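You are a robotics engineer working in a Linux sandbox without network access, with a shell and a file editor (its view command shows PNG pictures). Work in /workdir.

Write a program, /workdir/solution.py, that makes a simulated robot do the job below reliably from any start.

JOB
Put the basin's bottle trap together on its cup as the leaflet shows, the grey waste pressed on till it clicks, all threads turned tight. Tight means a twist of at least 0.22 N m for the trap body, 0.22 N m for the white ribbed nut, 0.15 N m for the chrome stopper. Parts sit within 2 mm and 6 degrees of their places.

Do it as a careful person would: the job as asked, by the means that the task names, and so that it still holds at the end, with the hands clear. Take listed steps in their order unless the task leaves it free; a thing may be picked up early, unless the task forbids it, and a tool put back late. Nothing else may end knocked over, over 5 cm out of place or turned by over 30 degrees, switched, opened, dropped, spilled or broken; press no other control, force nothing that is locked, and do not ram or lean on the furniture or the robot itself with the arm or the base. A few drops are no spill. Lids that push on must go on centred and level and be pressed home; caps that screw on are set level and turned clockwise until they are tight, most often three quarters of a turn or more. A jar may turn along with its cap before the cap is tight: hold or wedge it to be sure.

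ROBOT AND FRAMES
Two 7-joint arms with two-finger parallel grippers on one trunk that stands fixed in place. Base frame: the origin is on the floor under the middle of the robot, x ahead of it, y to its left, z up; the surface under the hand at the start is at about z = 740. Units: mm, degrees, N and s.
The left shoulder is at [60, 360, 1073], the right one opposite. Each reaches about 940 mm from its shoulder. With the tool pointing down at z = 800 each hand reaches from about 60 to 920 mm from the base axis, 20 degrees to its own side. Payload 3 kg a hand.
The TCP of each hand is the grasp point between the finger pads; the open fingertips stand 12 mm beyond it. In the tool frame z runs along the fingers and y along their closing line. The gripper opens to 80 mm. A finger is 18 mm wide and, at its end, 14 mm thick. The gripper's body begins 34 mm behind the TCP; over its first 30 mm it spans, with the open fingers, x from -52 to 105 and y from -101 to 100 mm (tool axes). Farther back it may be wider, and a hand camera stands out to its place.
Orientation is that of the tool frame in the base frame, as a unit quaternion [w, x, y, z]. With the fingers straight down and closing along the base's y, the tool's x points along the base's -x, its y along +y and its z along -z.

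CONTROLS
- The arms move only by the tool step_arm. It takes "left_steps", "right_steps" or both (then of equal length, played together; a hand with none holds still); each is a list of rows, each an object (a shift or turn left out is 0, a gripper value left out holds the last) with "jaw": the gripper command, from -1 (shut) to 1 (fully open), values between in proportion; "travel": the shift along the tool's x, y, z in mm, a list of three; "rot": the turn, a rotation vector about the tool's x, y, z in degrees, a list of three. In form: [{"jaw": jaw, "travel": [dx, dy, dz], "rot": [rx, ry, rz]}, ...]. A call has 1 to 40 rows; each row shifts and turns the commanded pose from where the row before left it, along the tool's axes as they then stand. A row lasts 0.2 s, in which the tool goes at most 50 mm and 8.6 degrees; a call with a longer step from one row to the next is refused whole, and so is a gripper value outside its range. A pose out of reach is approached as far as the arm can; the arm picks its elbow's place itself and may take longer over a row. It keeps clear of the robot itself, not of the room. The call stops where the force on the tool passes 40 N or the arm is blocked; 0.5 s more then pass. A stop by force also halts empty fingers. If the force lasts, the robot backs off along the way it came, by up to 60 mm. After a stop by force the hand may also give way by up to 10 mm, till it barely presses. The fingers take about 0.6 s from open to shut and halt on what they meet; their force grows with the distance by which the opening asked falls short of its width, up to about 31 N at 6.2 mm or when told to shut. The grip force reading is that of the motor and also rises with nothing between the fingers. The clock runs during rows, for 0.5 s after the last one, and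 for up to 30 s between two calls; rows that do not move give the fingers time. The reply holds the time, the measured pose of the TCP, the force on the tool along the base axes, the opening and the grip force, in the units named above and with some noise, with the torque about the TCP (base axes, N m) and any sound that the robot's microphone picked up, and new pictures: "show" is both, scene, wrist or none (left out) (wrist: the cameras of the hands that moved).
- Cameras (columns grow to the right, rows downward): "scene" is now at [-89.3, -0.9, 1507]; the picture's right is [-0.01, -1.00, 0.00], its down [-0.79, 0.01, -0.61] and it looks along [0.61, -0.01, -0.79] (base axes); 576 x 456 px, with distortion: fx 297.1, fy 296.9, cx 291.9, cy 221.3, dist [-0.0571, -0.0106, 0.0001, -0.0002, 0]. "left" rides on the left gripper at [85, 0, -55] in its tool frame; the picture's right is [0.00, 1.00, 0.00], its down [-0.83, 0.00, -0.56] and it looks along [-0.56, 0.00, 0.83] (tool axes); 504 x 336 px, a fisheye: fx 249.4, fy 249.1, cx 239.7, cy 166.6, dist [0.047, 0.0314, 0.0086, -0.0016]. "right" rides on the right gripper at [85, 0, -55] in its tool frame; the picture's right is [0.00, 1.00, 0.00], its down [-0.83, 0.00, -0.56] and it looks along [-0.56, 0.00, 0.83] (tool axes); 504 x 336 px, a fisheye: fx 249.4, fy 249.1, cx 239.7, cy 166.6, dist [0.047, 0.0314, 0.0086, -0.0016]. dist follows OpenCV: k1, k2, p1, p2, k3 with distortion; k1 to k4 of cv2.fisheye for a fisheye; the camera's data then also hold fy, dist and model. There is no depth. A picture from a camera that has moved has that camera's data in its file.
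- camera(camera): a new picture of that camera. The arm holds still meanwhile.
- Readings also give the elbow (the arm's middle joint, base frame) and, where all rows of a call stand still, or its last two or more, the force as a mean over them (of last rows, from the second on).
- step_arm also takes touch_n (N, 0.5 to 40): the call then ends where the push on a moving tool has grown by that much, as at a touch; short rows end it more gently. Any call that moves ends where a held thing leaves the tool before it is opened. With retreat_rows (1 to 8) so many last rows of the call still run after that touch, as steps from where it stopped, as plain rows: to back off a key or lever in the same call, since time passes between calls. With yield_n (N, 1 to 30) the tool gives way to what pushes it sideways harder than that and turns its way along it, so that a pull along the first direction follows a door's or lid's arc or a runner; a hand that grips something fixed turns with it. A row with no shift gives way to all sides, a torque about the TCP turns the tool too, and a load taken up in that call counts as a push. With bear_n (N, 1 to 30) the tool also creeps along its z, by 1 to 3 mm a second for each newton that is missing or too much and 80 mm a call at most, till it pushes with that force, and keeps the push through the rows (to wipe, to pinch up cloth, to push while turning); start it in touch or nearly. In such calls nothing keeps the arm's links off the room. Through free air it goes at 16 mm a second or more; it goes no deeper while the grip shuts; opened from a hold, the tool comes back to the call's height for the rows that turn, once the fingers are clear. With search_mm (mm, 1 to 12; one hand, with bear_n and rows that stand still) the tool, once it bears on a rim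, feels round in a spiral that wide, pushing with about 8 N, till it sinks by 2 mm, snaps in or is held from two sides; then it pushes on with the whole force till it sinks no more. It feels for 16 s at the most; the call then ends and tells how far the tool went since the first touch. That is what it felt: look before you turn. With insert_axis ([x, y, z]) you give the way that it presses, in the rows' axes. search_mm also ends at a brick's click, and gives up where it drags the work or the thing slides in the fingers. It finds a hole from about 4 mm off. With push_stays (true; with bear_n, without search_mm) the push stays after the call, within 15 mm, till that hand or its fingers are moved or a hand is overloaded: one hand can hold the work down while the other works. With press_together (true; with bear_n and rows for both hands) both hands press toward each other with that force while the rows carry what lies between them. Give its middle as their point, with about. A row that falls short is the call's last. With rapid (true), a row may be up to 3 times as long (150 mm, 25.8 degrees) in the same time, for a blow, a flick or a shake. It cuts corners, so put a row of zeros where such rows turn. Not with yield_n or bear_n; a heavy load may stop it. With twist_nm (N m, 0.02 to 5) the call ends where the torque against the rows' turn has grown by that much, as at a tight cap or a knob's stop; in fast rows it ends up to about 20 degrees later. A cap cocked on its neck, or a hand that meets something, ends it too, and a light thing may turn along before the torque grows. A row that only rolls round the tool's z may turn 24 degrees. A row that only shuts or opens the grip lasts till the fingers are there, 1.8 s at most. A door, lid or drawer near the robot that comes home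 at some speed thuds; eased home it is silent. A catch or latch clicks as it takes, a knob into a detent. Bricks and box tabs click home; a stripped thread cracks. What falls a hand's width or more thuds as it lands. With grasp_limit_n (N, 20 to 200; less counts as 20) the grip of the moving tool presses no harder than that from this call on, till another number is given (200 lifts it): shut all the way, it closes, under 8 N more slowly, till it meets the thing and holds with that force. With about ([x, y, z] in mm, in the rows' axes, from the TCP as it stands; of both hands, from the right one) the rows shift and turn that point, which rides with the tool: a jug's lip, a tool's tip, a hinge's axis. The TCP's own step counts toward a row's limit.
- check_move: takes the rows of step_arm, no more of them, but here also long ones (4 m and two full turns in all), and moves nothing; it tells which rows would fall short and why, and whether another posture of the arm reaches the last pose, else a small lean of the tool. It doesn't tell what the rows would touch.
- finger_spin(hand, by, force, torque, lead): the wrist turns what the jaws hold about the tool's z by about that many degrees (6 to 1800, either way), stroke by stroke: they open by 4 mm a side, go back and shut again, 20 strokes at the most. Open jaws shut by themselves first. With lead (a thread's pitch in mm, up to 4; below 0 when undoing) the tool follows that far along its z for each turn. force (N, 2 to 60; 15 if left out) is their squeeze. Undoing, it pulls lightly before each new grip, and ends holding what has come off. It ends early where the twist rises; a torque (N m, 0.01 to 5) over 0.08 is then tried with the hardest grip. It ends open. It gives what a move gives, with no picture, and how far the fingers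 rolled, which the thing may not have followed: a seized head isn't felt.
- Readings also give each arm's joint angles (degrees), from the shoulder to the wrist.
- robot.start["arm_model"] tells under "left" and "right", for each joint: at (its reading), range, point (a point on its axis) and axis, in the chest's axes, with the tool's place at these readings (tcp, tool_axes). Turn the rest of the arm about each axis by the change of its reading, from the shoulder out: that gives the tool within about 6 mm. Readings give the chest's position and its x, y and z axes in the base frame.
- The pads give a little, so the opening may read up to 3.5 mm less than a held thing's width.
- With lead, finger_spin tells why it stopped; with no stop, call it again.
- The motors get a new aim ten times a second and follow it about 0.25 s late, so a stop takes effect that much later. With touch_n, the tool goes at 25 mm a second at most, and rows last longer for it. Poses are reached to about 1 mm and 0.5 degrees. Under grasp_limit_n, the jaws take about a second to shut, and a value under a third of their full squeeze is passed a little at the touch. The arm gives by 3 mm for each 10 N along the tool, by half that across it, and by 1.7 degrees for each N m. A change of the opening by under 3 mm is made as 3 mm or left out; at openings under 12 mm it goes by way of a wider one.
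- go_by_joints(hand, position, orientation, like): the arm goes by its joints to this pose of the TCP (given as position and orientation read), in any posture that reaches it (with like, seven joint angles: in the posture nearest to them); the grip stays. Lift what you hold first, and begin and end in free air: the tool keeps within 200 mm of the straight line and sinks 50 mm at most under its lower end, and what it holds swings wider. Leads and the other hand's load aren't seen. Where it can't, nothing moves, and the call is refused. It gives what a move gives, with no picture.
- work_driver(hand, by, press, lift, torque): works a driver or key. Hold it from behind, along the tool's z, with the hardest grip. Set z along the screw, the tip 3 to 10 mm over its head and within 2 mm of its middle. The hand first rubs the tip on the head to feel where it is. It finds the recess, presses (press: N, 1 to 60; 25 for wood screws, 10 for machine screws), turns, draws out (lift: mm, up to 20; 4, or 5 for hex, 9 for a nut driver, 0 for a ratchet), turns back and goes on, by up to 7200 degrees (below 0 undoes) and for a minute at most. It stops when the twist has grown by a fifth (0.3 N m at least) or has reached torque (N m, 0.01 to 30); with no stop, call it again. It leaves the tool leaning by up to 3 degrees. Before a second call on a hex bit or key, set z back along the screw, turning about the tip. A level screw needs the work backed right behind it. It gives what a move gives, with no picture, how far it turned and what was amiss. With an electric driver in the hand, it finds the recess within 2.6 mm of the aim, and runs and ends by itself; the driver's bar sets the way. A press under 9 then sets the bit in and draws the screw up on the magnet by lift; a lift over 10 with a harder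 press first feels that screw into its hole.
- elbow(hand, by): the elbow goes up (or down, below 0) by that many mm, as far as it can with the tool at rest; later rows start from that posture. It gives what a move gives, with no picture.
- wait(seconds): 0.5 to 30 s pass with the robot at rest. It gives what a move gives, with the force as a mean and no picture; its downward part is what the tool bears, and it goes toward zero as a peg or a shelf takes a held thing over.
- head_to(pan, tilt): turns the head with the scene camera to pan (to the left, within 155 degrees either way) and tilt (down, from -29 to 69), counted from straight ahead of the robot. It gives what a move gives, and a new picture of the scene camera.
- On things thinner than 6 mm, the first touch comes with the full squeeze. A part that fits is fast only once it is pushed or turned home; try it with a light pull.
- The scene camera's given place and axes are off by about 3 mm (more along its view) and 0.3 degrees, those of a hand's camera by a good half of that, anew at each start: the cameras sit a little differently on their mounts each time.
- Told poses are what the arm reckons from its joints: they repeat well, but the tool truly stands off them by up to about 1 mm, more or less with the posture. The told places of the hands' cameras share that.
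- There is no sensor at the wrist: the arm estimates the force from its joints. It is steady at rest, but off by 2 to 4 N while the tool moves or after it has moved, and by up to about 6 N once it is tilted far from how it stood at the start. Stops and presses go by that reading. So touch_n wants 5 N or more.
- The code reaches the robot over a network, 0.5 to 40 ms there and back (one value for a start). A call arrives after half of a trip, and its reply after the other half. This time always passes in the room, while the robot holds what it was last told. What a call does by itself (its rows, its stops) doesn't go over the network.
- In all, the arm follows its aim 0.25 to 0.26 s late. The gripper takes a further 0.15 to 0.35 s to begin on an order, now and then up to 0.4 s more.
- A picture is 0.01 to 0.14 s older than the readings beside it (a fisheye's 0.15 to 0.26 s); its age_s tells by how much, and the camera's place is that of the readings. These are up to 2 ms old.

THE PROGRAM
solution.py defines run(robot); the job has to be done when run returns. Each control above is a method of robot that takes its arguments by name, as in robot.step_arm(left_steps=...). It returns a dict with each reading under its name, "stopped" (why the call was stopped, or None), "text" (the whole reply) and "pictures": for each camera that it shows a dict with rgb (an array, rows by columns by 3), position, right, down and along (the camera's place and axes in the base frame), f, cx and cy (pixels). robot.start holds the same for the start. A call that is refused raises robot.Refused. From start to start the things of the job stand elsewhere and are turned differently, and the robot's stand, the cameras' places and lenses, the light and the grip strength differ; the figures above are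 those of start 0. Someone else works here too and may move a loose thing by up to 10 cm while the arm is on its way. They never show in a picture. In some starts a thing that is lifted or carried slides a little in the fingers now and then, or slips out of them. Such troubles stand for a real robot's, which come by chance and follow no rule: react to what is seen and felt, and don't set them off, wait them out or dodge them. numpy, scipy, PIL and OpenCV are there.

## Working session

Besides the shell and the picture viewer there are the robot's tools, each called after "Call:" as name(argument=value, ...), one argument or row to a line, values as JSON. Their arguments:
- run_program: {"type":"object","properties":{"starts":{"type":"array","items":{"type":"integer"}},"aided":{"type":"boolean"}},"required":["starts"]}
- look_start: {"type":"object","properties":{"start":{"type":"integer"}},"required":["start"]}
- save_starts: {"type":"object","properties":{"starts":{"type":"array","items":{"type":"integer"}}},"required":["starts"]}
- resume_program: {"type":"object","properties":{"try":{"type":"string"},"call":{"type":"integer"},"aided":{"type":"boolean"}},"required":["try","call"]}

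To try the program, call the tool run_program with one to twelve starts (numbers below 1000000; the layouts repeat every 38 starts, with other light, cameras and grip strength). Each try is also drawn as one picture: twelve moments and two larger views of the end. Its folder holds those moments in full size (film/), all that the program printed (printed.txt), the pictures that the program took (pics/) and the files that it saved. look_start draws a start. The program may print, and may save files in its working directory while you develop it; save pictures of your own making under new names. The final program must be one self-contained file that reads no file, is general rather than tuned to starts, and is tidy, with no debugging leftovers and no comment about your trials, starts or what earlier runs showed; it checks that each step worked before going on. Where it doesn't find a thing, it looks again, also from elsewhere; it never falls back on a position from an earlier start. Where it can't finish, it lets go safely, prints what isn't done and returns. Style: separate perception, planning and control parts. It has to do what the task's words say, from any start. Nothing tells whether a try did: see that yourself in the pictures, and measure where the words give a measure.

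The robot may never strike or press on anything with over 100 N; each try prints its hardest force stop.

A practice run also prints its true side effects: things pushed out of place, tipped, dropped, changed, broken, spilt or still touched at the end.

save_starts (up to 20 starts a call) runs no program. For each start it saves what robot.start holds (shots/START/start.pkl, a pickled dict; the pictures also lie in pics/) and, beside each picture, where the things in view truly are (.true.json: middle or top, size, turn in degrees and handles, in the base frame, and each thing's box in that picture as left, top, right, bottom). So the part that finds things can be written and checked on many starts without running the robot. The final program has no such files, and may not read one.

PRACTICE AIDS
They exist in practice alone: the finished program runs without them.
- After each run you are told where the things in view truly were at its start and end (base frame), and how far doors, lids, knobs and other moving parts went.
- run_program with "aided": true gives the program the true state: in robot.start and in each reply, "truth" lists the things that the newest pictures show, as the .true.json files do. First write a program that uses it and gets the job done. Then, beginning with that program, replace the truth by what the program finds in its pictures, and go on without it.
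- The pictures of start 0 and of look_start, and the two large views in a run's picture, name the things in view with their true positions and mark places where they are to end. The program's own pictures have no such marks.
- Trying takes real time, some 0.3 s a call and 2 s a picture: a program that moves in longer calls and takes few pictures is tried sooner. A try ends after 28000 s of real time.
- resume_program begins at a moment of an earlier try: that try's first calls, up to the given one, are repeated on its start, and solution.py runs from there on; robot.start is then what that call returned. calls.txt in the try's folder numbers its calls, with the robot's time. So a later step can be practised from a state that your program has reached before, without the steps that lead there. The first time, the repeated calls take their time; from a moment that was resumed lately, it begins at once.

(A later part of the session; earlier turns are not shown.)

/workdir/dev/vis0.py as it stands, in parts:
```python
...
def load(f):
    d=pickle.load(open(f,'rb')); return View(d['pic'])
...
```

Call:
run_program(
  starts=[8,22,36,32],
  aided=true,
)

```text
start 8: the program ran to its end; ended at 106 s after 64 calls; force stops 0; side effects: none; picture: runs/034_start8/film.png
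truly, at the start (base frame, mm): trap cup middle [456.0, 202.0, 776.0], turned -11.0 degrees; red seal middle [432.0, 307.0, 760.0], turned -74.0 degrees; chrome pipe middle [604.0, 83.0, 796.0], turned -84.0 degrees; blue washer middle [464.0, 14.0, 754.0], turned 34.0 degrees; black gasket middle [682.0, -47.0, 761.0], turned -74.0 degrees; chrome strainer middle [541.0, 337.0, 756.0], turned -100.0 degrees; trap body middle [439.0, 489.0, 772.0], turned 132.0 degrees; white ribbed nut middle [354.0, 290.0, 758.0], turned 142.0 degrees; grey waste middle [555.0, -111.0, 775.0], turned -142.0 degrees; chrome stopper middle [382.0, 413.0, 762.0], turned -45.0 degrees; trap parts board middle [542.0, 183.0, 749.0], turned -74.0 degrees
truly, at the end (base frame, mm): trap cup middle [456.0, 202.0, 776.0], turned -11.0 degrees; red seal middle [432.0, 307.0, 760.0], turned -74.0 degrees; chrome pipe middle [604.0, 83.0, 796.0], turned -84.0 degrees; blue washer middle [464.0, 14.0, 754.0], turned 34.0 degrees; black gasket middle [682.0, -47.0, 761.0], turned -74.0 degrees; chrome strainer middle [541.0, 337.0, 756.0], turned -100.0 degrees; trap body middle [439.0, 489.0, 772.0], turned 132.0 degrees; white ribbed nut middle [354.0, 290.0, 758.0], turned 142.0 degrees; grey waste middle [555.0, -111.0, 775.0], turned -142.0 degrees; chrome stopper middle [382.0, 413.0, 762.0], turned -45.0 degrees; trap parts board middle [542.0, 183.0, 749.0], turned -74.0 degrees; trap leaflet middle [871.0, 346.0, 873.0], turned -69.0 degrees
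wall 560.0
pictures 31 time 106.1

start 22: the program ran to its end; ended at 100 s after 62 calls; force stops 0; side effects: none; picture: runs/034_start22/film.png
truly, at the start (base frame, mm): trap cup middle [478.0, 25.0, 776.0], turned 106.0 degrees; red seal middle [486.0, 130.0, 760.0], turned -85.0 degrees; chrome pipe middle [406.0, -29.0, 786.0], turned 29.0 degrees; blue washer middle [737.0, -215.0, 751.0], turned -140.0 degrees; black gasket middle [661.0, -267.0, 761.0], turned -85.0 degrees; chrome strainer middle [444.0, 326.0, 747.0], turned 81.0 degrees; trap body middle [692.0, 207.0, 770.0], turned 162.0 degrees; white ribbed nut middle [586.0, 177.0, 761.0], turned 174.0 degrees; grey waste middle [786.0, -106.0, 761.0], turned 36.0 degrees; chrome stopper middle [633.0, -169.0, 762.0], turned 6.0 degrees; trap parts board middle [569.0, -14.0, 749.0], turned -85.0 degrees
truly, at the end (base frame, mm): trap cup middle [478.0, 25.0, 776.0], turned 106.0 degrees; red seal middle [486.0, 130.0, 760.0], turned -85.0 degrees; chrome pipe middle [406.0, -29.0, 786.0], turned 29.0 degrees; blue washer middle [737.0, -215.0, 751.0], turned -140.0 degrees; black gasket middle [661.0, -267.0, 761.0], turned -85.0 degrees; chrome strainer middle [444.0, 326.0, 747.0], turned 81.0 degrees; trap body middle [692.0, 207.0, 770.0], turned 162.0 degrees; white ribbed nut middle [586.0, 177.0, 761.0], turned 174.0 degrees; chrome stopper middle [633.0, -169.0, 762.0], turned 6.0 degrees; trap parts board middle [569.0, -14.0, 749.0], turned -85.0 degrees
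wall 565.0
pictures 31 time 99.8

start 36: the program ran to its end; ended at 97 s after 60 calls; force stops 0; side effects: none; picture: runs/034_start36/film.png
truly, at the start (base frame, mm): trap cup middle [562.0, 155.0, 776.0], turned -77.0 degrees; red seal middle [557.0, 312.0, 760.0], turned -77.0 degrees; chrome pipe middle [718.0, 159.0, 796.0], turned -119.0 degrees; blue washer middle [701.0, -12.0, 754.0], turned -168.0 degrees; black gasket middle [782.0, -58.0, 761.0], turned -77.0 degrees; chrome strainer middle [732.0, 257.0, 756.0], turned -166.0 degrees; trap body middle [637.0, 494.0, 775.0], turned -120.0 degrees; white ribbed nut middle [719.0, 420.0, 761.0], turned -68.0 degrees; grey waste middle [531.0, 16.0, 770.0], turned 83.0 degrees; chrome stopper middle [836.0, -9.0, 762.0], turned -87.0 degrees; trap parts board middle [658.0, 180.0, 749.0], turned -77.0 degrees
truly, at the end (base frame, mm): trap cup middle [562.0, 155.0, 776.0], turned -77.0 degrees; red seal middle [557.0, 312.0, 760.0], turned -77.0 degrees; chrome pipe middle [718.0, 159.0, 796.0], turned -119.0 degrees; blue washer middle [701.0, -12.0, 754.0], turned -168.0 degrees; black gasket middle [782.0, -58.0, 761.0], turned -77.0 degrees; chrome strainer middle [732.0, 257.0, 756.0], turned -166.0 degrees; trap body middle [637.0, 494.0, 775.0], turned -120.0 degrees; white ribbed nut middle [719.0, 420.0, 761.0], turned -68.0 degrees; grey waste middle [531.0, 16.0, 770.0], turned 83.0 degrees; chrome stopper middle [836.0, -9.0, 762.0], turned -87.0 degrees; trap parts board middle [658.0, 180.0, 749.0], turned -77.0 degrees; trap leaflet middle [1020.0, 205.0, 873.0], turned -69.0 degrees
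wall 540.0
no overview right -30
pictures 30 time 96.9

start 32: the program ran to its end; ended at 105 s after 62 calls; force stops 0; side effects: none; picture: runs/034_start32/film.png
truly, at the start (base frame, mm): trap cup middle [495.0, -69.0, 776.0], turned 108.0 degrees; red seal middle [473.0, 142.0, 760.0], turned -85.0 degrees; chrome pipe middle [510.0, -407.0, 755.0], turned 104.0 degrees; blue washer middle [722.0, -248.0, 754.0], turned 14.0 degrees; black gasket middle [649.0, -254.0, 761.0], turned -85.0 degrees; chrome strainer middle [654.0, 40.0, 756.0], turned 14.0 degrees; trap body middle [566.0, 212.0, 775.0], turned 18.0 degrees; white ribbed nut middle [422.0, 334.0, 757.0], turned -144.0 degrees; grey waste middle [416.0, -248.0, 770.0], turned 27.0 degrees; chrome stopper middle [493.0, -186.0, 762.0], turned -154.0 degrees; trap parts board middle [556.0, -1.0, 749.0], turned -85.0 degrees; trap leaflet middle [918.0, 123.0, 873.0], turned -75.0 degrees
truly, at the end (base frame, mm): trap cup middle [495.0, -69.0, 776.0], turned 108.0 degrees; red seal middle [473.0, 142.0, 760.0], turned -85.0 degrees; chrome pipe middle [510.0, -407.0, 755.0], turned 104.0 degrees; blue washer middle [722.0, -248.0, 754.0], turned 14.0 degrees; black gasket middle [649.0, -254.0, 761.0], turned -85.0 degrees; chrome strainer middle [654.0, 40.0, 756.0], turned 14.0 degrees; trap body middle [566.0, 212.0, 775.0], turned 18.0 degrees; white ribbed nut middle [422.0, 334.0, 757.0], turned -144.0 degrees; grey waste middle [416.0, -248.0, 770.0], turned 27.0 degrees; chrome stopper middle [493.0, -186.0, 762.0], turned -154.0 degrees; trap parts board middle [556.0, -1.0, 749.0], turned -85.0 degrees; trap leaflet middle [918.0, 123.0, 873.0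], turned -75.0 degrees
wall 575.0
pictures 31 time 104.8
```

```bash
cd /workdir; cat > dev/data.py <<'EOF'
import pickle,glob,cv2,numpy as np
def survey(s):
    f=sorted(glob.glob(f'/workdir/runs/*_start{s}/survey.pkl'))[-1]
    D=pickle.load(open(f,'rb'))
    for d in D: d['pic']['rgb']=cv2.imdecode(d['pic']['rgb'],1)
    return D
def have(): return sorted({int(f.split('_start')[1].split('/')[0]) for f in glob.glob('/workdir/runs/*/survey.pkl')})
def sheet(ims,cols,out='/workdir/v.png'):
    h=max(i.shape[0] for i in ims);w=max(i.shape[1] for i in ims)
    M=np.zeros(((len(ims)+cols-1)//cols*h,cols*w,3),np.uint8)
    for k,i in enumerate(ims): M[k//cols*h:k//cols*h+i.shape[0],k%cols*w:k%cols*w+i.shape[1]]=i
    cv2.imwrite(out,M[:,:,::-1])
def label(im,t,c=(255,255,0)):
    im=np.ascontiguousarray(im); cv2.putText(im,t,(3,12),0,0.42,c,1); return im
EOF
python3 - <<'EOF'
import sys; sys.path.insert(0,'dev')
from data import *
D=survey(22)
sheet([label(d['pic']['rgb'][::-1,::-1],d['tag']+' '+d['side']) for d in D if d['tag']=='over']+[label(d['pic']['rgb'][::-1,::-1],d['tag']+' '+d['side']) for d in D if d['tag'] in('waste','washer','gasket','pipe')],4)
EOF
```

```text
(no output)
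```

View /workdir/v.png

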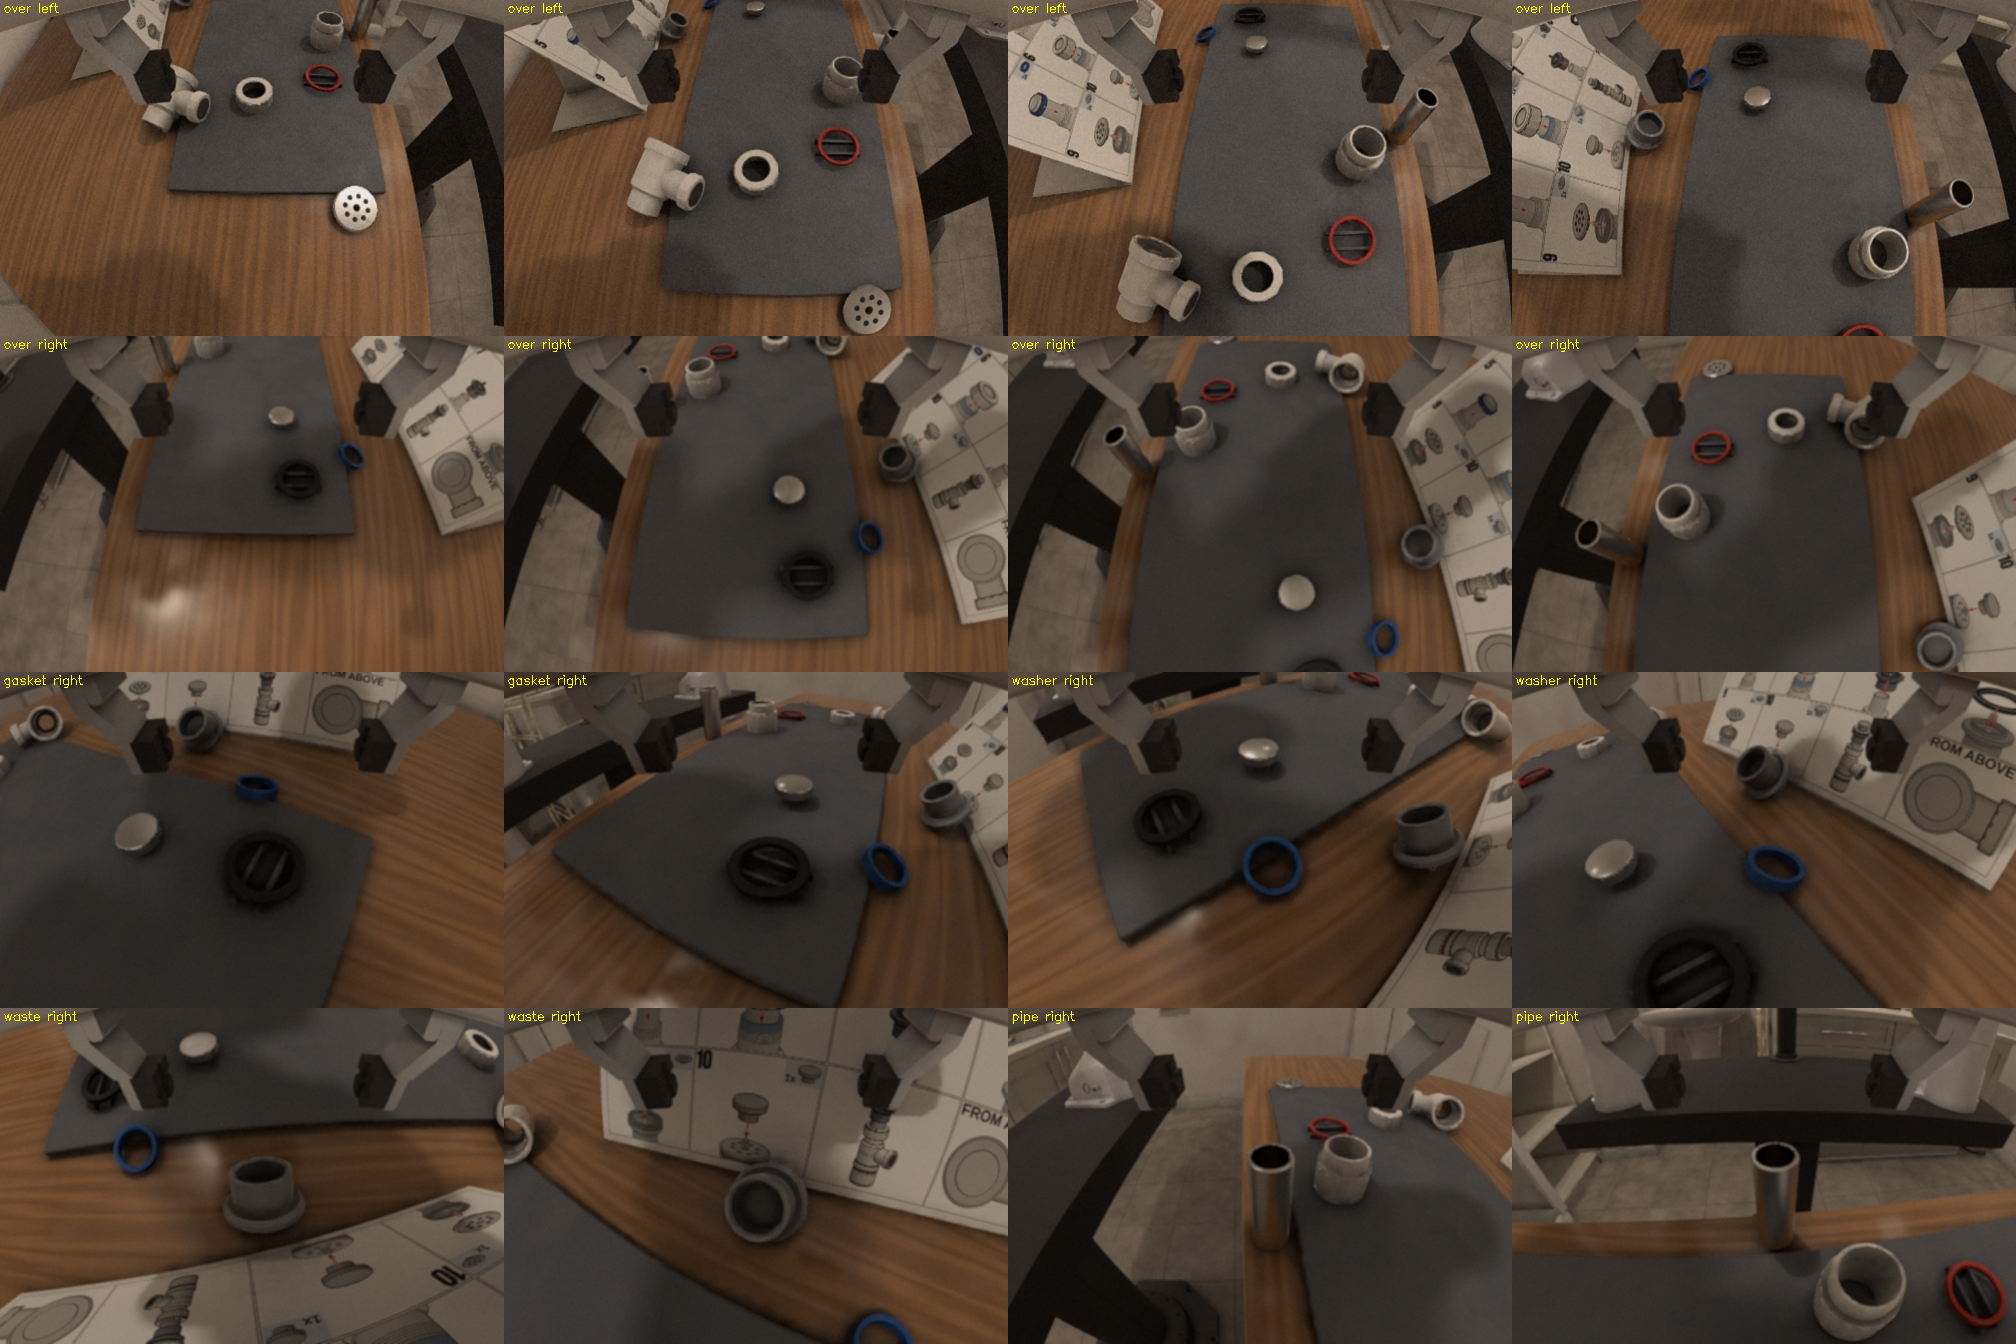

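Call:
run_program(
  starts=[1,2,3,4,5,6,7,9,10,11,12,13],
  aided=true,
)

```text
start 1: the program ran to its end; ended at 106 s after 62 calls; force stops 0; side effects: none; picture: runs/035_start1/film.png
truly, at the start (base frame, mm): trap cup middle [614.0, 134.0, 776.0], turned -133.0 degrees; red seal middle [554.0, 245.0, 760.0], turned -79.0 degrees; chrome pipe middle [573.0, -62.0, 796.0], turned 2.0 degrees; blue washer middle [782.0, 224.0, 751.0], turned 52.0 degrees; black gasket middle [766.0, -132.0, 761.0], turned -79.0 degrees; chrome strainer middle [678.0, 248.0, 756.0], turned -45.0 degrees; trap body middle [702.0, 384.0, 775.0], turned 25.0 degrees; white ribbed nut middle [543.0, 448.0, 756.0], turned -41.0 degrees; grey waste middle [833.0, 29.0, 769.0], turned 101.0 degrees; chrome stopper middle [702.0, 131.0, 762.0], turned 26.0 degrees; trap parts board middle [650.0, 110.0, 749.0], turned -79.0 degrees
truly, at the end (base frame, mm): trap cup middle [614.0, 134.0, 776.0], turned -133.0 degrees; red seal middle [554.0, 245.0, 760.0], turned -79.0 degrees; chrome pipe middle [573.0, -62.0, 796.0], turned 2.0 degrees; blue washer middle [782.0, 224.0, 751.0], turned 52.0 degrees; black gasket middle [766.0, -132.0, 761.0], turned -79.0 degrees; chrome strainer middle [678.0, 248.0, 756.0], turned -45.0 degrees; trap body middle [702.0, 384.0, 775.0], turned 25.0 degrees; white ribbed nut middle [543.0, 448.0, 756.0], turned -41.0 degrees; grey waste middle [833.0, 29.0, 769.0], turned 101.0 degrees; chrome stopper middle [702.0, 131.0, 762.0], turned 26.0 degrees; trap parts board middle [650.0, 110.0, 749.0], turned -79.0 degrees
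wall 540.0
pictures 31 time 105.8

start 2: the program ran to its end; ended at 101 s after 60 calls; force stops 0; side effects: none; picture: runs/035_start2/film.png
truly, at the start (base frame, mm): trap cup middle [675.0, 121.0, 776.0], turned 145.0 degrees; red seal middle [575.0, 238.0, 760.0], turned -82.0 degrees; chrome pipe middle [537.0, 17.0, 796.0], turned 50.0 degrees; blue washer middle [578.0, -99.0, 754.0], turned -128.0 degrees; black gasket middle [768.0, -150.0, 761.0], turned -82.0 degrees; chrome strainer middle [766.0, 195.0, 756.0], turned -151.0 degrees; trap body middle [794.0, 311.0, 771.0], turned 41.0 degrees; white ribbed nut middle [526.0, 392.0, 761.0], turned -169.0 degrees; grey waste middle [792.0, -62.0, 775.0], turned -78.0 degrees; chrome stopper middle [499.0, 137.0, 752.0], turned 3.0 degrees; trap parts board middle [664.0, 99.0, 749.0], turned -82.0 degrees
truly, at the end (base frame, mm): trap cup middle [675.0, 121.0, 776.0], turned 145.0 degrees; red seal middle [575.0, 238.0, 760.0], turned -82.0 degrees; chrome pipe middle [537.0, 17.0, 796.0], turned 50.0 degrees; blue washer middle [578.0, -99.0, 754.0], turned -128.0 degrees; black gasket middle [768.0, -150.0, 761.0], turned -82.0 degrees; chrome strainer middle [766.0, 195.0, 756.0], turned -151.0 degrees; trap body middle [794.0, 311.0, 771.0], turned 41.0 degrees; white ribbed nut middle [526.0, 392.0, 761.0], turned -169.0 degrees; grey waste middle [792.0, -62.0, 775.0], turned -78.0 degrees; chrome stopper middle [499.0, 137.0, 752.0], turned 3.0 degrees; trap parts board middle [664.0, 99.0, 749.0], turned -82.0 degrees; trap leaflet middle [1034.0, 143.0, 873.0], turned -70.0 degrees
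wall 585.0
no overview right -30
pictures 30 time 100.8

start 3: the program ran to its end; ended at 107 s after 68 calls; force stops 0; side effects: none; picture: runs/035_start3/film.png
truly, at the start (base frame, mm): trap cup middle [477.0, 63.0, 776.0], turned 126.0 degrees; red seal middle [483.0, 271.0, 760.0], turned -87.0 degrees; chrome pipe middle [590.0, 284.0, 796.0], turned -17.0 degrees; blue washer middle [650.0, -215.0, 750.0], turned -25.0 degrees; black gasket middle [646.0, -131.0, 761.0], turned -87.0 degrees; chrome strainer middle [672.0, 207.0, 756.0], turned -124.0 degrees; trap body middle [672.0, 373.0, 775.0], turned 105.0 degrees; white ribbed nut middle [450.0, 153.0, 761.0], turned -61.0 degrees; grey waste middle [679.0, 92.0, 775.0], turned -130.0 degrees; chrome stopper middle [472.0, 402.0, 762.0], turned -126.0 degrees; trap parts board middle [562.0, 125.0, 749.0], turned -87.0 degrees; trap leaflet middle [858.0, 91.0, 873.0], turned -85.0 degrees
truly, at the end (base frame, mm): trap cup middle [477.0, 63.0, 776.0], turned 126.0 degrees; red seal middle [483.0, 271.0, 760.0], turned -87.0 degrees; chrome pipe middle [590.0, 284.0, 796.0], turned -17.0 degrees; blue washer middle [650.0, -215.0, 750.0], turned -25.0 degrees; black gasket middle [646.0, -131.0, 761.0], turned -87.0 degrees; chrome strainer middle [672.0, 207.0, 756.0], turned -124.0 degrees; trap body middle [672.0, 373.0, 775.0], turned 105.0 degrees; white ribbed nut middle [450.0, 153.0, 761.0], turned -61.0 degrees; grey waste middle [679.0, 92.0, 775.0], turned -130.0 degrees; chrome stopper middle [472.0, 402.0, 762.0], turned -126.0 degrees; trap parts board middle [562.0, 125.0, 749.0], turned -87.0 degrees; trap leaflet middle [858.0, 91.0, 873.0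], turned -85.0 degrees
wall 560.0
pictures 31 time 107.0

start 4: the program ran to its end; ended at 102 s after 62 calls; force stops 0; side effects: none; picture: runs/035_start4/film.png
truly, at the start (base frame, mm): trap cup middle [612.0, 92.0, 776.0], turned -123.0 degrees; red seal middle [517.0, 219.0, 760.0], turned -83.0 degrees; chrome pipe middle [778.0, -32.0, 786.0], turned 78.0 degrees; blue washer middle [743.0, 82.0, 754.0], turned -72.0 degrees; black gasket middle [708.0, -170.0, 761.0], turned -83.0 degrees; chrome strainer middle [464.0, 30.0, 753.0], turned -9.0 degrees; trap body middle [581.0, 321.0, 775.0], turned 101.0 degrees; white ribbed nut middle [437.0, 396.0, 757.0], turned 26.0 degrees; grey waste middle [550.0, -187.0, 775.0], turned 150.0 degrees; chrome stopper middle [666.0, -11.0, 762.0], turned -123.0 degrees; trap parts board middle [606.0, 79.0, 749.0], turned -83.0 degrees
truly, at the end (base frame, mm): trap cup middle [612.0, 92.0, 776.0], turned -123.0 degrees; red seal middle [517.0, 219.0, 760.0], turned -83.0 degrees; chrome pipe middle [778.0, -32.0, 786.0], turned 78.0 degrees; blue washer middle [743.0, 82.0, 754.0], turned -72.0 degrees; black gasket middle [708.0, -170.0, 761.0], turned -83.0 degrees; chrome strainer middle [464.0, 30.0, 753.0], turned -9.0 degrees; trap body middle [581.0, 321.0, 775.0], turned 101.0 degrees; white ribbed nut middle [437.0, 396.0, 757.0], turned 26.0 degrees; grey waste middle [550.0, -187.0, 775.0], turned 150.0 degrees; chrome stopper middle [666.0, -11.0, 762.0], turned -123.0 degrees; trap parts board middle [606.0, 79.0, 749.0], turned -83.0 degrees; trap leaflet middle [925.0, 149.0, 873.0], turned -90.0 degrees
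wall 590.0
pictures 31 time 102.2

start 5: the program ran to its end; ended at 98 s after 60 calls; force stops 0; side effects: none; picture: runs/035_start5/film.png
truly, at the start (base frame, mm): trap cup middle [642.0, -154.0, 776.0], turned 148.0 degrees; red seal middle [580.0, -23.0, 760.0], turned -98.0 degrees; chrome pipe middle [766.0, -129.0, 796.0], turned 153.0 degrees; blue washer middle [451.0, -387.0, 751.0], turned -168.0 degrees; black gasket middle [666.0, -448.0, 761.0], turned -98.0 degrees; chrome strainer middle [809.0, 42.0, 752.0], turned 28.0 degrees; trap body middle [486.0, -123.0, 768.0], turned -4.0 degrees; white ribbed nut middle [705.0, 93.0, 761.0], turned 74.0 degrees; grey waste middle [615.0, -353.0, 775.0], turned -131.0 degrees; chrome stopper middle [743.0, -342.0, 762.0], turned 158.0 degrees; trap parts board middle [630.0, -181.0, 749.0], turned -98.0 degrees
truly, at the end (base frame, mm): trap cup middle [642.0, -154.0, 776.0], turned 148.0 degrees; red seal middle [580.0, -23.0, 760.0], turned -98.0 degrees; chrome pipe middle [766.0, -129.0, 796.0], turned 153.0 degrees; blue washer middle [451.0, -387.0, 751.0], turned -168.0 degrees; black gasket middle [666.0, -448.0, 761.0], turned -98.0 degrees; chrome strainer middle [809.0, 42.0, 752.0], turned 28.0 degrees; trap body middle [486.0, -123.0, 768.0], turned -4.0 degrees; white ribbed nut middle [705.0, 93.0, 761.0], turned 74.0 degrees; grey waste middle [615.0, -353.0, 775.0], turned -131.0 degrees; chrome stopper middle [743.0, -342.0, 762.0], turned 158.0 degrees; trap parts board middle [630.0, -181.0, 749.0], turned -98.0 degrees; trap leaflet middle [921.0, -306.0, 873.0], turned -97.0 degrees
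wall 605.0
no overview left -30
pictures 30 time 98.4

start 6: the program ran to its end; ended at 105 s after 60 calls; force stops 0; side effects: none; picture: runs/035_start6/film.png
truly, at the start (base frame, mm): trap cup middle [641.0, 31.0, 776.0], turned 13.0 degrees; red seal middle [640.0, 172.0, 760.0], turned -89.0 degrees; chrome pipe middle [819.0, 146.0, 796.0], turned 53.0 degrees; blue washer middle [875.0, -272.0, 750.0], turned -170.0 degrees; black gasket middle [790.0, -234.0, 761.0], turned -89.0 degrees; chrome strainer middle [785.0, 328.0, 756.0], turned -97.0 degrees; trap body middle [866.0, 58.0, 768.0], turned -160.0 degrees; white ribbed nut middle [640.0, 337.0, 761.0], turned 68.0 degrees; grey waste middle [587.0, -200.0, 775.0], turned -28.0 degrees; chrome stopper middle [668.0, -183.0, 762.0], turned 48.0 degrees; trap parts board middle [713.0, 24.0, 749.0], turned -89.0 degrees; trap leaflet middle [1035.0, 184.0, 873.0], turned -88.0 degrees
truly, at the end (base frame, mm): trap cup middle [641.0, 31.0, 776.0], turned 13.0 degrees; red seal middle [640.0, 172.0, 760.0], turned -89.0 degrees; chrome pipe middle [819.0, 146.0, 796.0], turned 53.0 degrees; blue washer middle [875.0, -272.0, 750.0], turned -170.0 degrees; black gasket middle [790.0, -234.0, 761.0], turned -89.0 degrees; chrome strainer middle [785.0, 328.0, 756.0], turned -97.0 degrees; trap body middle [866.0, 58.0, 768.0], turned -160.0 degrees; white ribbed nut middle [640.0, 337.0, 761.0], turned 68.0 degrees; grey waste middle [587.0, -200.0, 775.0], turned -28.0 degrees; chrome stopper middle [668.0, -183.0, 762.0], turned 48.0 degrees; trap parts board middle [713.0, 24.0, 749.0], turned -89.0 degrees
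wall 540.0
no overview right -30
pictures 30 time 105.1

start 7: the program ran to its end; ended at 109 s after 64 calls; force stops 0; side effects: none; picture: runs/035_start7/film.png
truly, at the start (base frame, mm): trap cup middle [659.0, -43.0, 776.0], turned 99.0 degrees; red seal middle [604.0, 65.0, 760.0], turned -91.0 degrees; chrome pipe middle [632.0, -239.0, 796.0], turned -38.0 degrees; blue washer middle [730.0, -45.0, 754.0], turned 66.0 degrees; black gasket middle [736.0, -347.0, 761.0], turned -91.0 degrees; chrome strainer middle [827.0, -280.0, 747.0], turned 143.0 degrees; trap body middle [641.0, 236.0, 774.0], turned -29.0 degrees; white ribbed nut middle [526.0, 75.0, 759.0], turned -91.0 degrees; grey waste middle [558.0, -378.0, 775.0], turned -87.0 degrees; chrome stopper middle [570.0, -200.0, 762.0], turned 30.0 degrees
truly, at the end (base frame, mm): trap cup middle [659.0, -43.0, 776.0], turned 99.0 degrees; red seal middle [604.0, 65.0, 760.0], turned -91.0 degrees; chrome pipe middle [632.0, -239.0, 796.0], turned -38.0 degrees; blue washer middle [730.0, -45.0, 754.0], turned 66.0 degrees; black gasket middle [736.0, -347.0, 761.0], turned -91.0 degrees; chrome strainer middle [827.0, -280.0, 747.0], turned 143.0 degrees; trap body middle [641.0, 236.0, 774.0], turned -29.0 degrees; white ribbed nut middle [526.0, 75.0, 759.0], turned -91.0 degrees; grey waste middle [558.0, -378.0, 775.0], turned -87.0 degrees; chrome stopper middle [570.0, -200.0, 762.0], turned 30.0 degrees; trap parts board middle [671.0, -86.0, 749.0], turned -91.0 degrees; trap leaflet middle [1058.0, -41.0, 873.0], turned -73.0 degrees
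wall 520.0
pictures 31 time 108.9

start 9: the program ran to its end; ended at 102 s after 62 calls; force stops 0; side effects: none; picture: runs/035_start9/film.png
truly, at the start (base frame, mm): trap cup middle [571.0, 76.0, 776.0], turned 141.0 degrees; red seal middle [466.0, 178.0, 760.0], turned -82.0 degrees; chrome pipe middle [726.0, -23.0, 786.0], turned -147.0 degrees; blue washer middle [732.0, -131.0, 751.0], turned 165.0 degrees; black gasket middle [663.0, -208.0, 761.0], turned -82.0 degrees; chrome strainer middle [401.0, 363.0, 751.0], turned -141.0 degrees; trap body middle [609.0, 337.0, 775.0], turned -158.0 degrees; white ribbed nut middle [429.0, 31.0, 761.0], turned -96.0 degrees; grey waste middle [513.0, -258.0, 775.0], turned 5.0 degrees; chrome stopper middle [524.0, 259.0, 762.0], turned -101.0 degrees; trap parts board middle [557.0, 39.0, 749.0], turned -82.0 degrees
truly, at the end (base frame, mm): trap cup middle [571.0, 76.0, 776.0], turned 141.0 degrees; red seal middle [466.0, 178.0, 760.0], turned -82.0 degrees; chrome pipe middle [726.0, -23.0, 786.0], turned -147.0 degrees; blue washer middle [732.0, -131.0, 751.0], turned 165.0 degrees; black gasket middle [663.0, -208.0, 761.0], turned -82.0 degrees; chrome strainer middle [401.0, 363.0, 751.0], turned -141.0 degrees; trap body middle [609.0, 337.0, 775.0], turned -158.0 degrees; white ribbed nut middle [429.0, 31.0, 761.0], turned -96.0 degrees; grey waste middle [513.0, -258.0, 775.0], turned 5.0 degrees; chrome stopper middle [524.0, 259.0, 762.0], turned -101.0 degrees; trap parts board middle [557.0, 39.0, 749.0], turned -82.0 degrees; trap leaflet middle [909.0, 56.0, 873.0], turned -86.0 degrees
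wall 595.0
pictures 31 time 102.2

start 10: the program ran to its end; ended at 102 s after 64 calls; force stops 0; side effects: none; picture: runs/035_start10/film.png
truly, at the start (base frame, mm): trap cup middle [531.0, 26.0, 776.0], turned -33.0 degrees; red seal middle [498.0, 194.0, 760.0], turned -80.0 degrees; chrome pipe middle [762.0, -155.0, 796.0], turned 46.0 degrees; blue washer middle [454.0, -113.0, 744.0], turned -37.0 degrees; black gasket middle [705.0, -187.0, 761.0], turned -80.0 degrees; chrome strainer middle [411.0, 236.0, 752.0], turned -85.0 degrees; trap body middle [408.0, 378.0, 767.0], turned -147.0 degrees; white ribbed nut middle [654.0, 173.0, 761.0], turned 72.0 degrees; grey waste middle [678.0, -53.0, 775.0], turned 150.0 degrees; chrome stopper middle [431.0, 94.0, 752.0], turned 67.0 degrees; trap parts board middle [593.0, 58.0, 749.0], turned -80.0 degrees
truly, at the end (base frame, mm): trap cup middle [531.0, 26.0, 776.0], turned -33.0 degrees; red seal middle [498.0, 194.0, 760.0], turned -80.0 degrees; chrome pipe middle [762.0, -155.0, 796.0], turned 46.0 degrees; blue washer middle [454.0, -113.0, 744.0], turned -37.0 degrees; black gasket middle [705.0, -187.0, 761.0], turned -80.0 degrees; chrome strainer middle [411.0, 236.0, 752.0], turned -85.0 degrees; trap body middle [408.0, 378.0, 767.0], turned -147.0 degrees; white ribbed nut middle [654.0, 173.0, 761.0], turned 72.0 degrees; grey waste middle [678.0, -53.0, 775.0], turned 150.0 degrees; chrome stopper middle [431.0, 94.0, 752.0], turned 67.0 degrees; trap parts board middle [593.0, 58.0, 749.0], turned -80.0 degrees; trap leaflet middle [956.0, 4.0, 873.0], turned -97.0 degrees
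wall 590.0
pictures 31 time 102.2

start 11: the program ran to its end; ended at 94 s after 64 calls; force stops 0; side effects: none; picture: runs/035_start11/film.png
truly, at the start (base frame, mm): trap cup middle [500.0, 81.0, 776.0], turned -106.0 degrees; red seal middle [455.0, 236.0, 760.0], turned -84.0 degrees; chrome pipe middle [539.0, -16.0, 796.0], turned 144.0 degrees; blue washer middle [629.0, -76.0, 754.0], turned 82.0 degrees; black gasket middle [641.0, -155.0, 761.0], turned -84.0 degrees; chrome strainer middle [644.0, 345.0, 756.0], turned 91.0 degrees; trap body middle [533.0, 382.0, 775.0], turned 87.0 degrees; white ribbed nut middle [386.0, 86.0, 757.0], turned -128.0 degrees; grey waste middle [724.0, -103.0, 770.0], turned 158.0 degrees; chrome stopper middle [622.0, 57.0, 762.0], turned -32.0 degrees; trap parts board middle [542.0, 95.0, 749.0], turned -84.0 degrees
truly, at the end (base frame, mm): trap cup middle [500.0, 81.0, 776.0], turned -106.0 degrees; red seal middle [455.0, 236.0, 760.0], turned -84.0 degrees; chrome pipe middle [539.0, -16.0, 796.0], turned 144.0 degrees; blue washer middle [629.0, -76.0, 754.0], turned 82.0 degrees; black gasket middle [641.0, -155.0, 761.0], turned -84.0 degrees; chrome strainer middle [644.0, 345.0, 756.0], turned 91.0 degrees; trap body middle [533.0, 382.0, 775.0], turned 87.0 degrees; white ribbed nut middle [386.0, 86.0, 757.0], turned -128.0 degrees; grey waste middle [724.0, -103.0, 770.0], turned 158.0 degrees; chrome stopper middle [622.0, 57.0, 762.0], turned -32.0 degrees; trap parts board middle [542.0, 95.0, 749.0], turned -84.0 degrees; trap leaflet middle [903.0, 139.0, 873.0], turned -94.0 degrees
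wall 560.0
pictures 31 time 93.6

start 12: the program ran to its end; ended at 95 s after 63 calls; force stops 0; side effects: none; picture: runs/035_start12/film.png
truly, at the start (base frame, mm): trap cup middle [550.0, 117.0, 776.0], turned 42.0 degrees; red seal middle [456.0, 295.0, 760.0], turned -80.0 degrees; chrome pipe middle [551.0, -168.0, 796.0], turned -117.0 degrees; blue washer middle [436.0, 55.0, 754.0], turned 78.0 degrees; black gasket middle [663.0, -86.0, 761.0], turned -80.0 degrees; chrome strainer middle [650.0, 21.0, 756.0], turned -27.0 degrees; trap body middle [561.0, 499.0, 771.0], turned 48.0 degrees; white ribbed nut middle [597.0, 270.0, 761.0], turned -179.0 degrees; grey waste middle [470.0, -92.0, 775.0], turned -112.0 degrees; chrome stopper middle [424.0, 172.0, 762.0], turned -132.0 degrees; trap parts board middle [550.0, 159.0, 749.0], turned -80.0 degrees; trap leaflet middle [887.0, 166.0, 873.0], turned -67.0 degrees
truly, at the end (base frame, mm): trap cup middle [550.0, 117.0, 776.0], turned 42.0 degrees; red seal middle [456.0, 295.0, 760.0], turned -80.0 degrees; chrome pipe middle [551.0, -168.0, 796.0], turned -117.0 degrees; blue washer middle [436.0, 55.0, 754.0], turned 78.0 degrees; black gasket middle [663.0, -86.0, 761.0], turned -80.0 degrees; chrome strainer middle [650.0, 21.0, 756.0], turned -27.0 degrees; trap body middle [561.0, 499.0, 771.0], turned 48.0 degrees; white ribbed nut middle [597.0, 270.0, 761.0], turned -179.0 degrees; grey waste middle [470.0, -92.0, 775.0], turned -112.0 degrees; chrome stopper middle [424.0, 172.0, 762.0], turned -132.0 degrees; trap parts board middle [550.0, 159.0, 749.0], turned -80.0 degrees; trap leaflet middle [887.0, 166.0, 873.0], turned -67.0 degrees
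wall 580.0
pictures 31 time 94.9

start 13: the program ran to its end; ended at 102 s after 62 calls; force stops 0; side effects: none; picture: runs/035_start13/film.png
truly, at the start (base frame, mm): trap cup middle [702.0, 7.0, 776.0], turned 178.0 degrees; red seal middle [619.0, 95.0, 760.0], turned -93.0 degrees; chrome pipe middle [816.0, 26.0, 796.0], turned 72.0 degrees; blue washer middle [844.0, -163.0, 744.0], turned 22.0 degrees; black gasket middle [741.0, -321.0, 761.0], turned -93.0 degrees; chrome strainer middle [555.0, -95.0, 756.0], turned 177.0 degrees; trap body middle [803.0, 155.0, 775.0], turned -79.0 degrees; white ribbed nut middle [692.0, 239.0, 761.0], turned 11.0 degrees; grey waste middle [537.0, -309.0, 775.0], turned -97.0 degrees; chrome stopper middle [532.0, 46.0, 752.0], turned 52.0 degrees; trap parts board middle [682.0, -58.0, 749.0], turned -93.0 degrees
truly, at the end (base frame, mm): trap cup middle [702.0, 7.0, 776.0], turned 178.0 degrees; red seal middle [619.0, 95.0, 760.0], turned -93.0 degrees; chrome pipe middle [816.0, 26.0, 796.0], turned 72.0 degrees; blue washer middle [844.0, -163.0, 744.0], turned 22.0 degrees; black gasket middle [741.0, -321.0, 761.0], turned -93.0 degrees; chrome strainer middle [555.0, -95.0, 756.0], turned 177.0 degrees; trap body middle [803.0, 155.0, 775.0], turned -79.0 degrees; white ribbed nut middle [692.0, 239.0, 761.0], turned 11.0 degrees; grey waste middle [537.0, -309.0, 775.0], turned -97.0 degrees; chrome stopper middle [532.0, 46.0, 752.0], turned 52.0 degrees; trap parts board middle [682.0, -58.0, 749.0], turned -93.0 degrees
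wall 560.0
pictures 31 time 101.9
```

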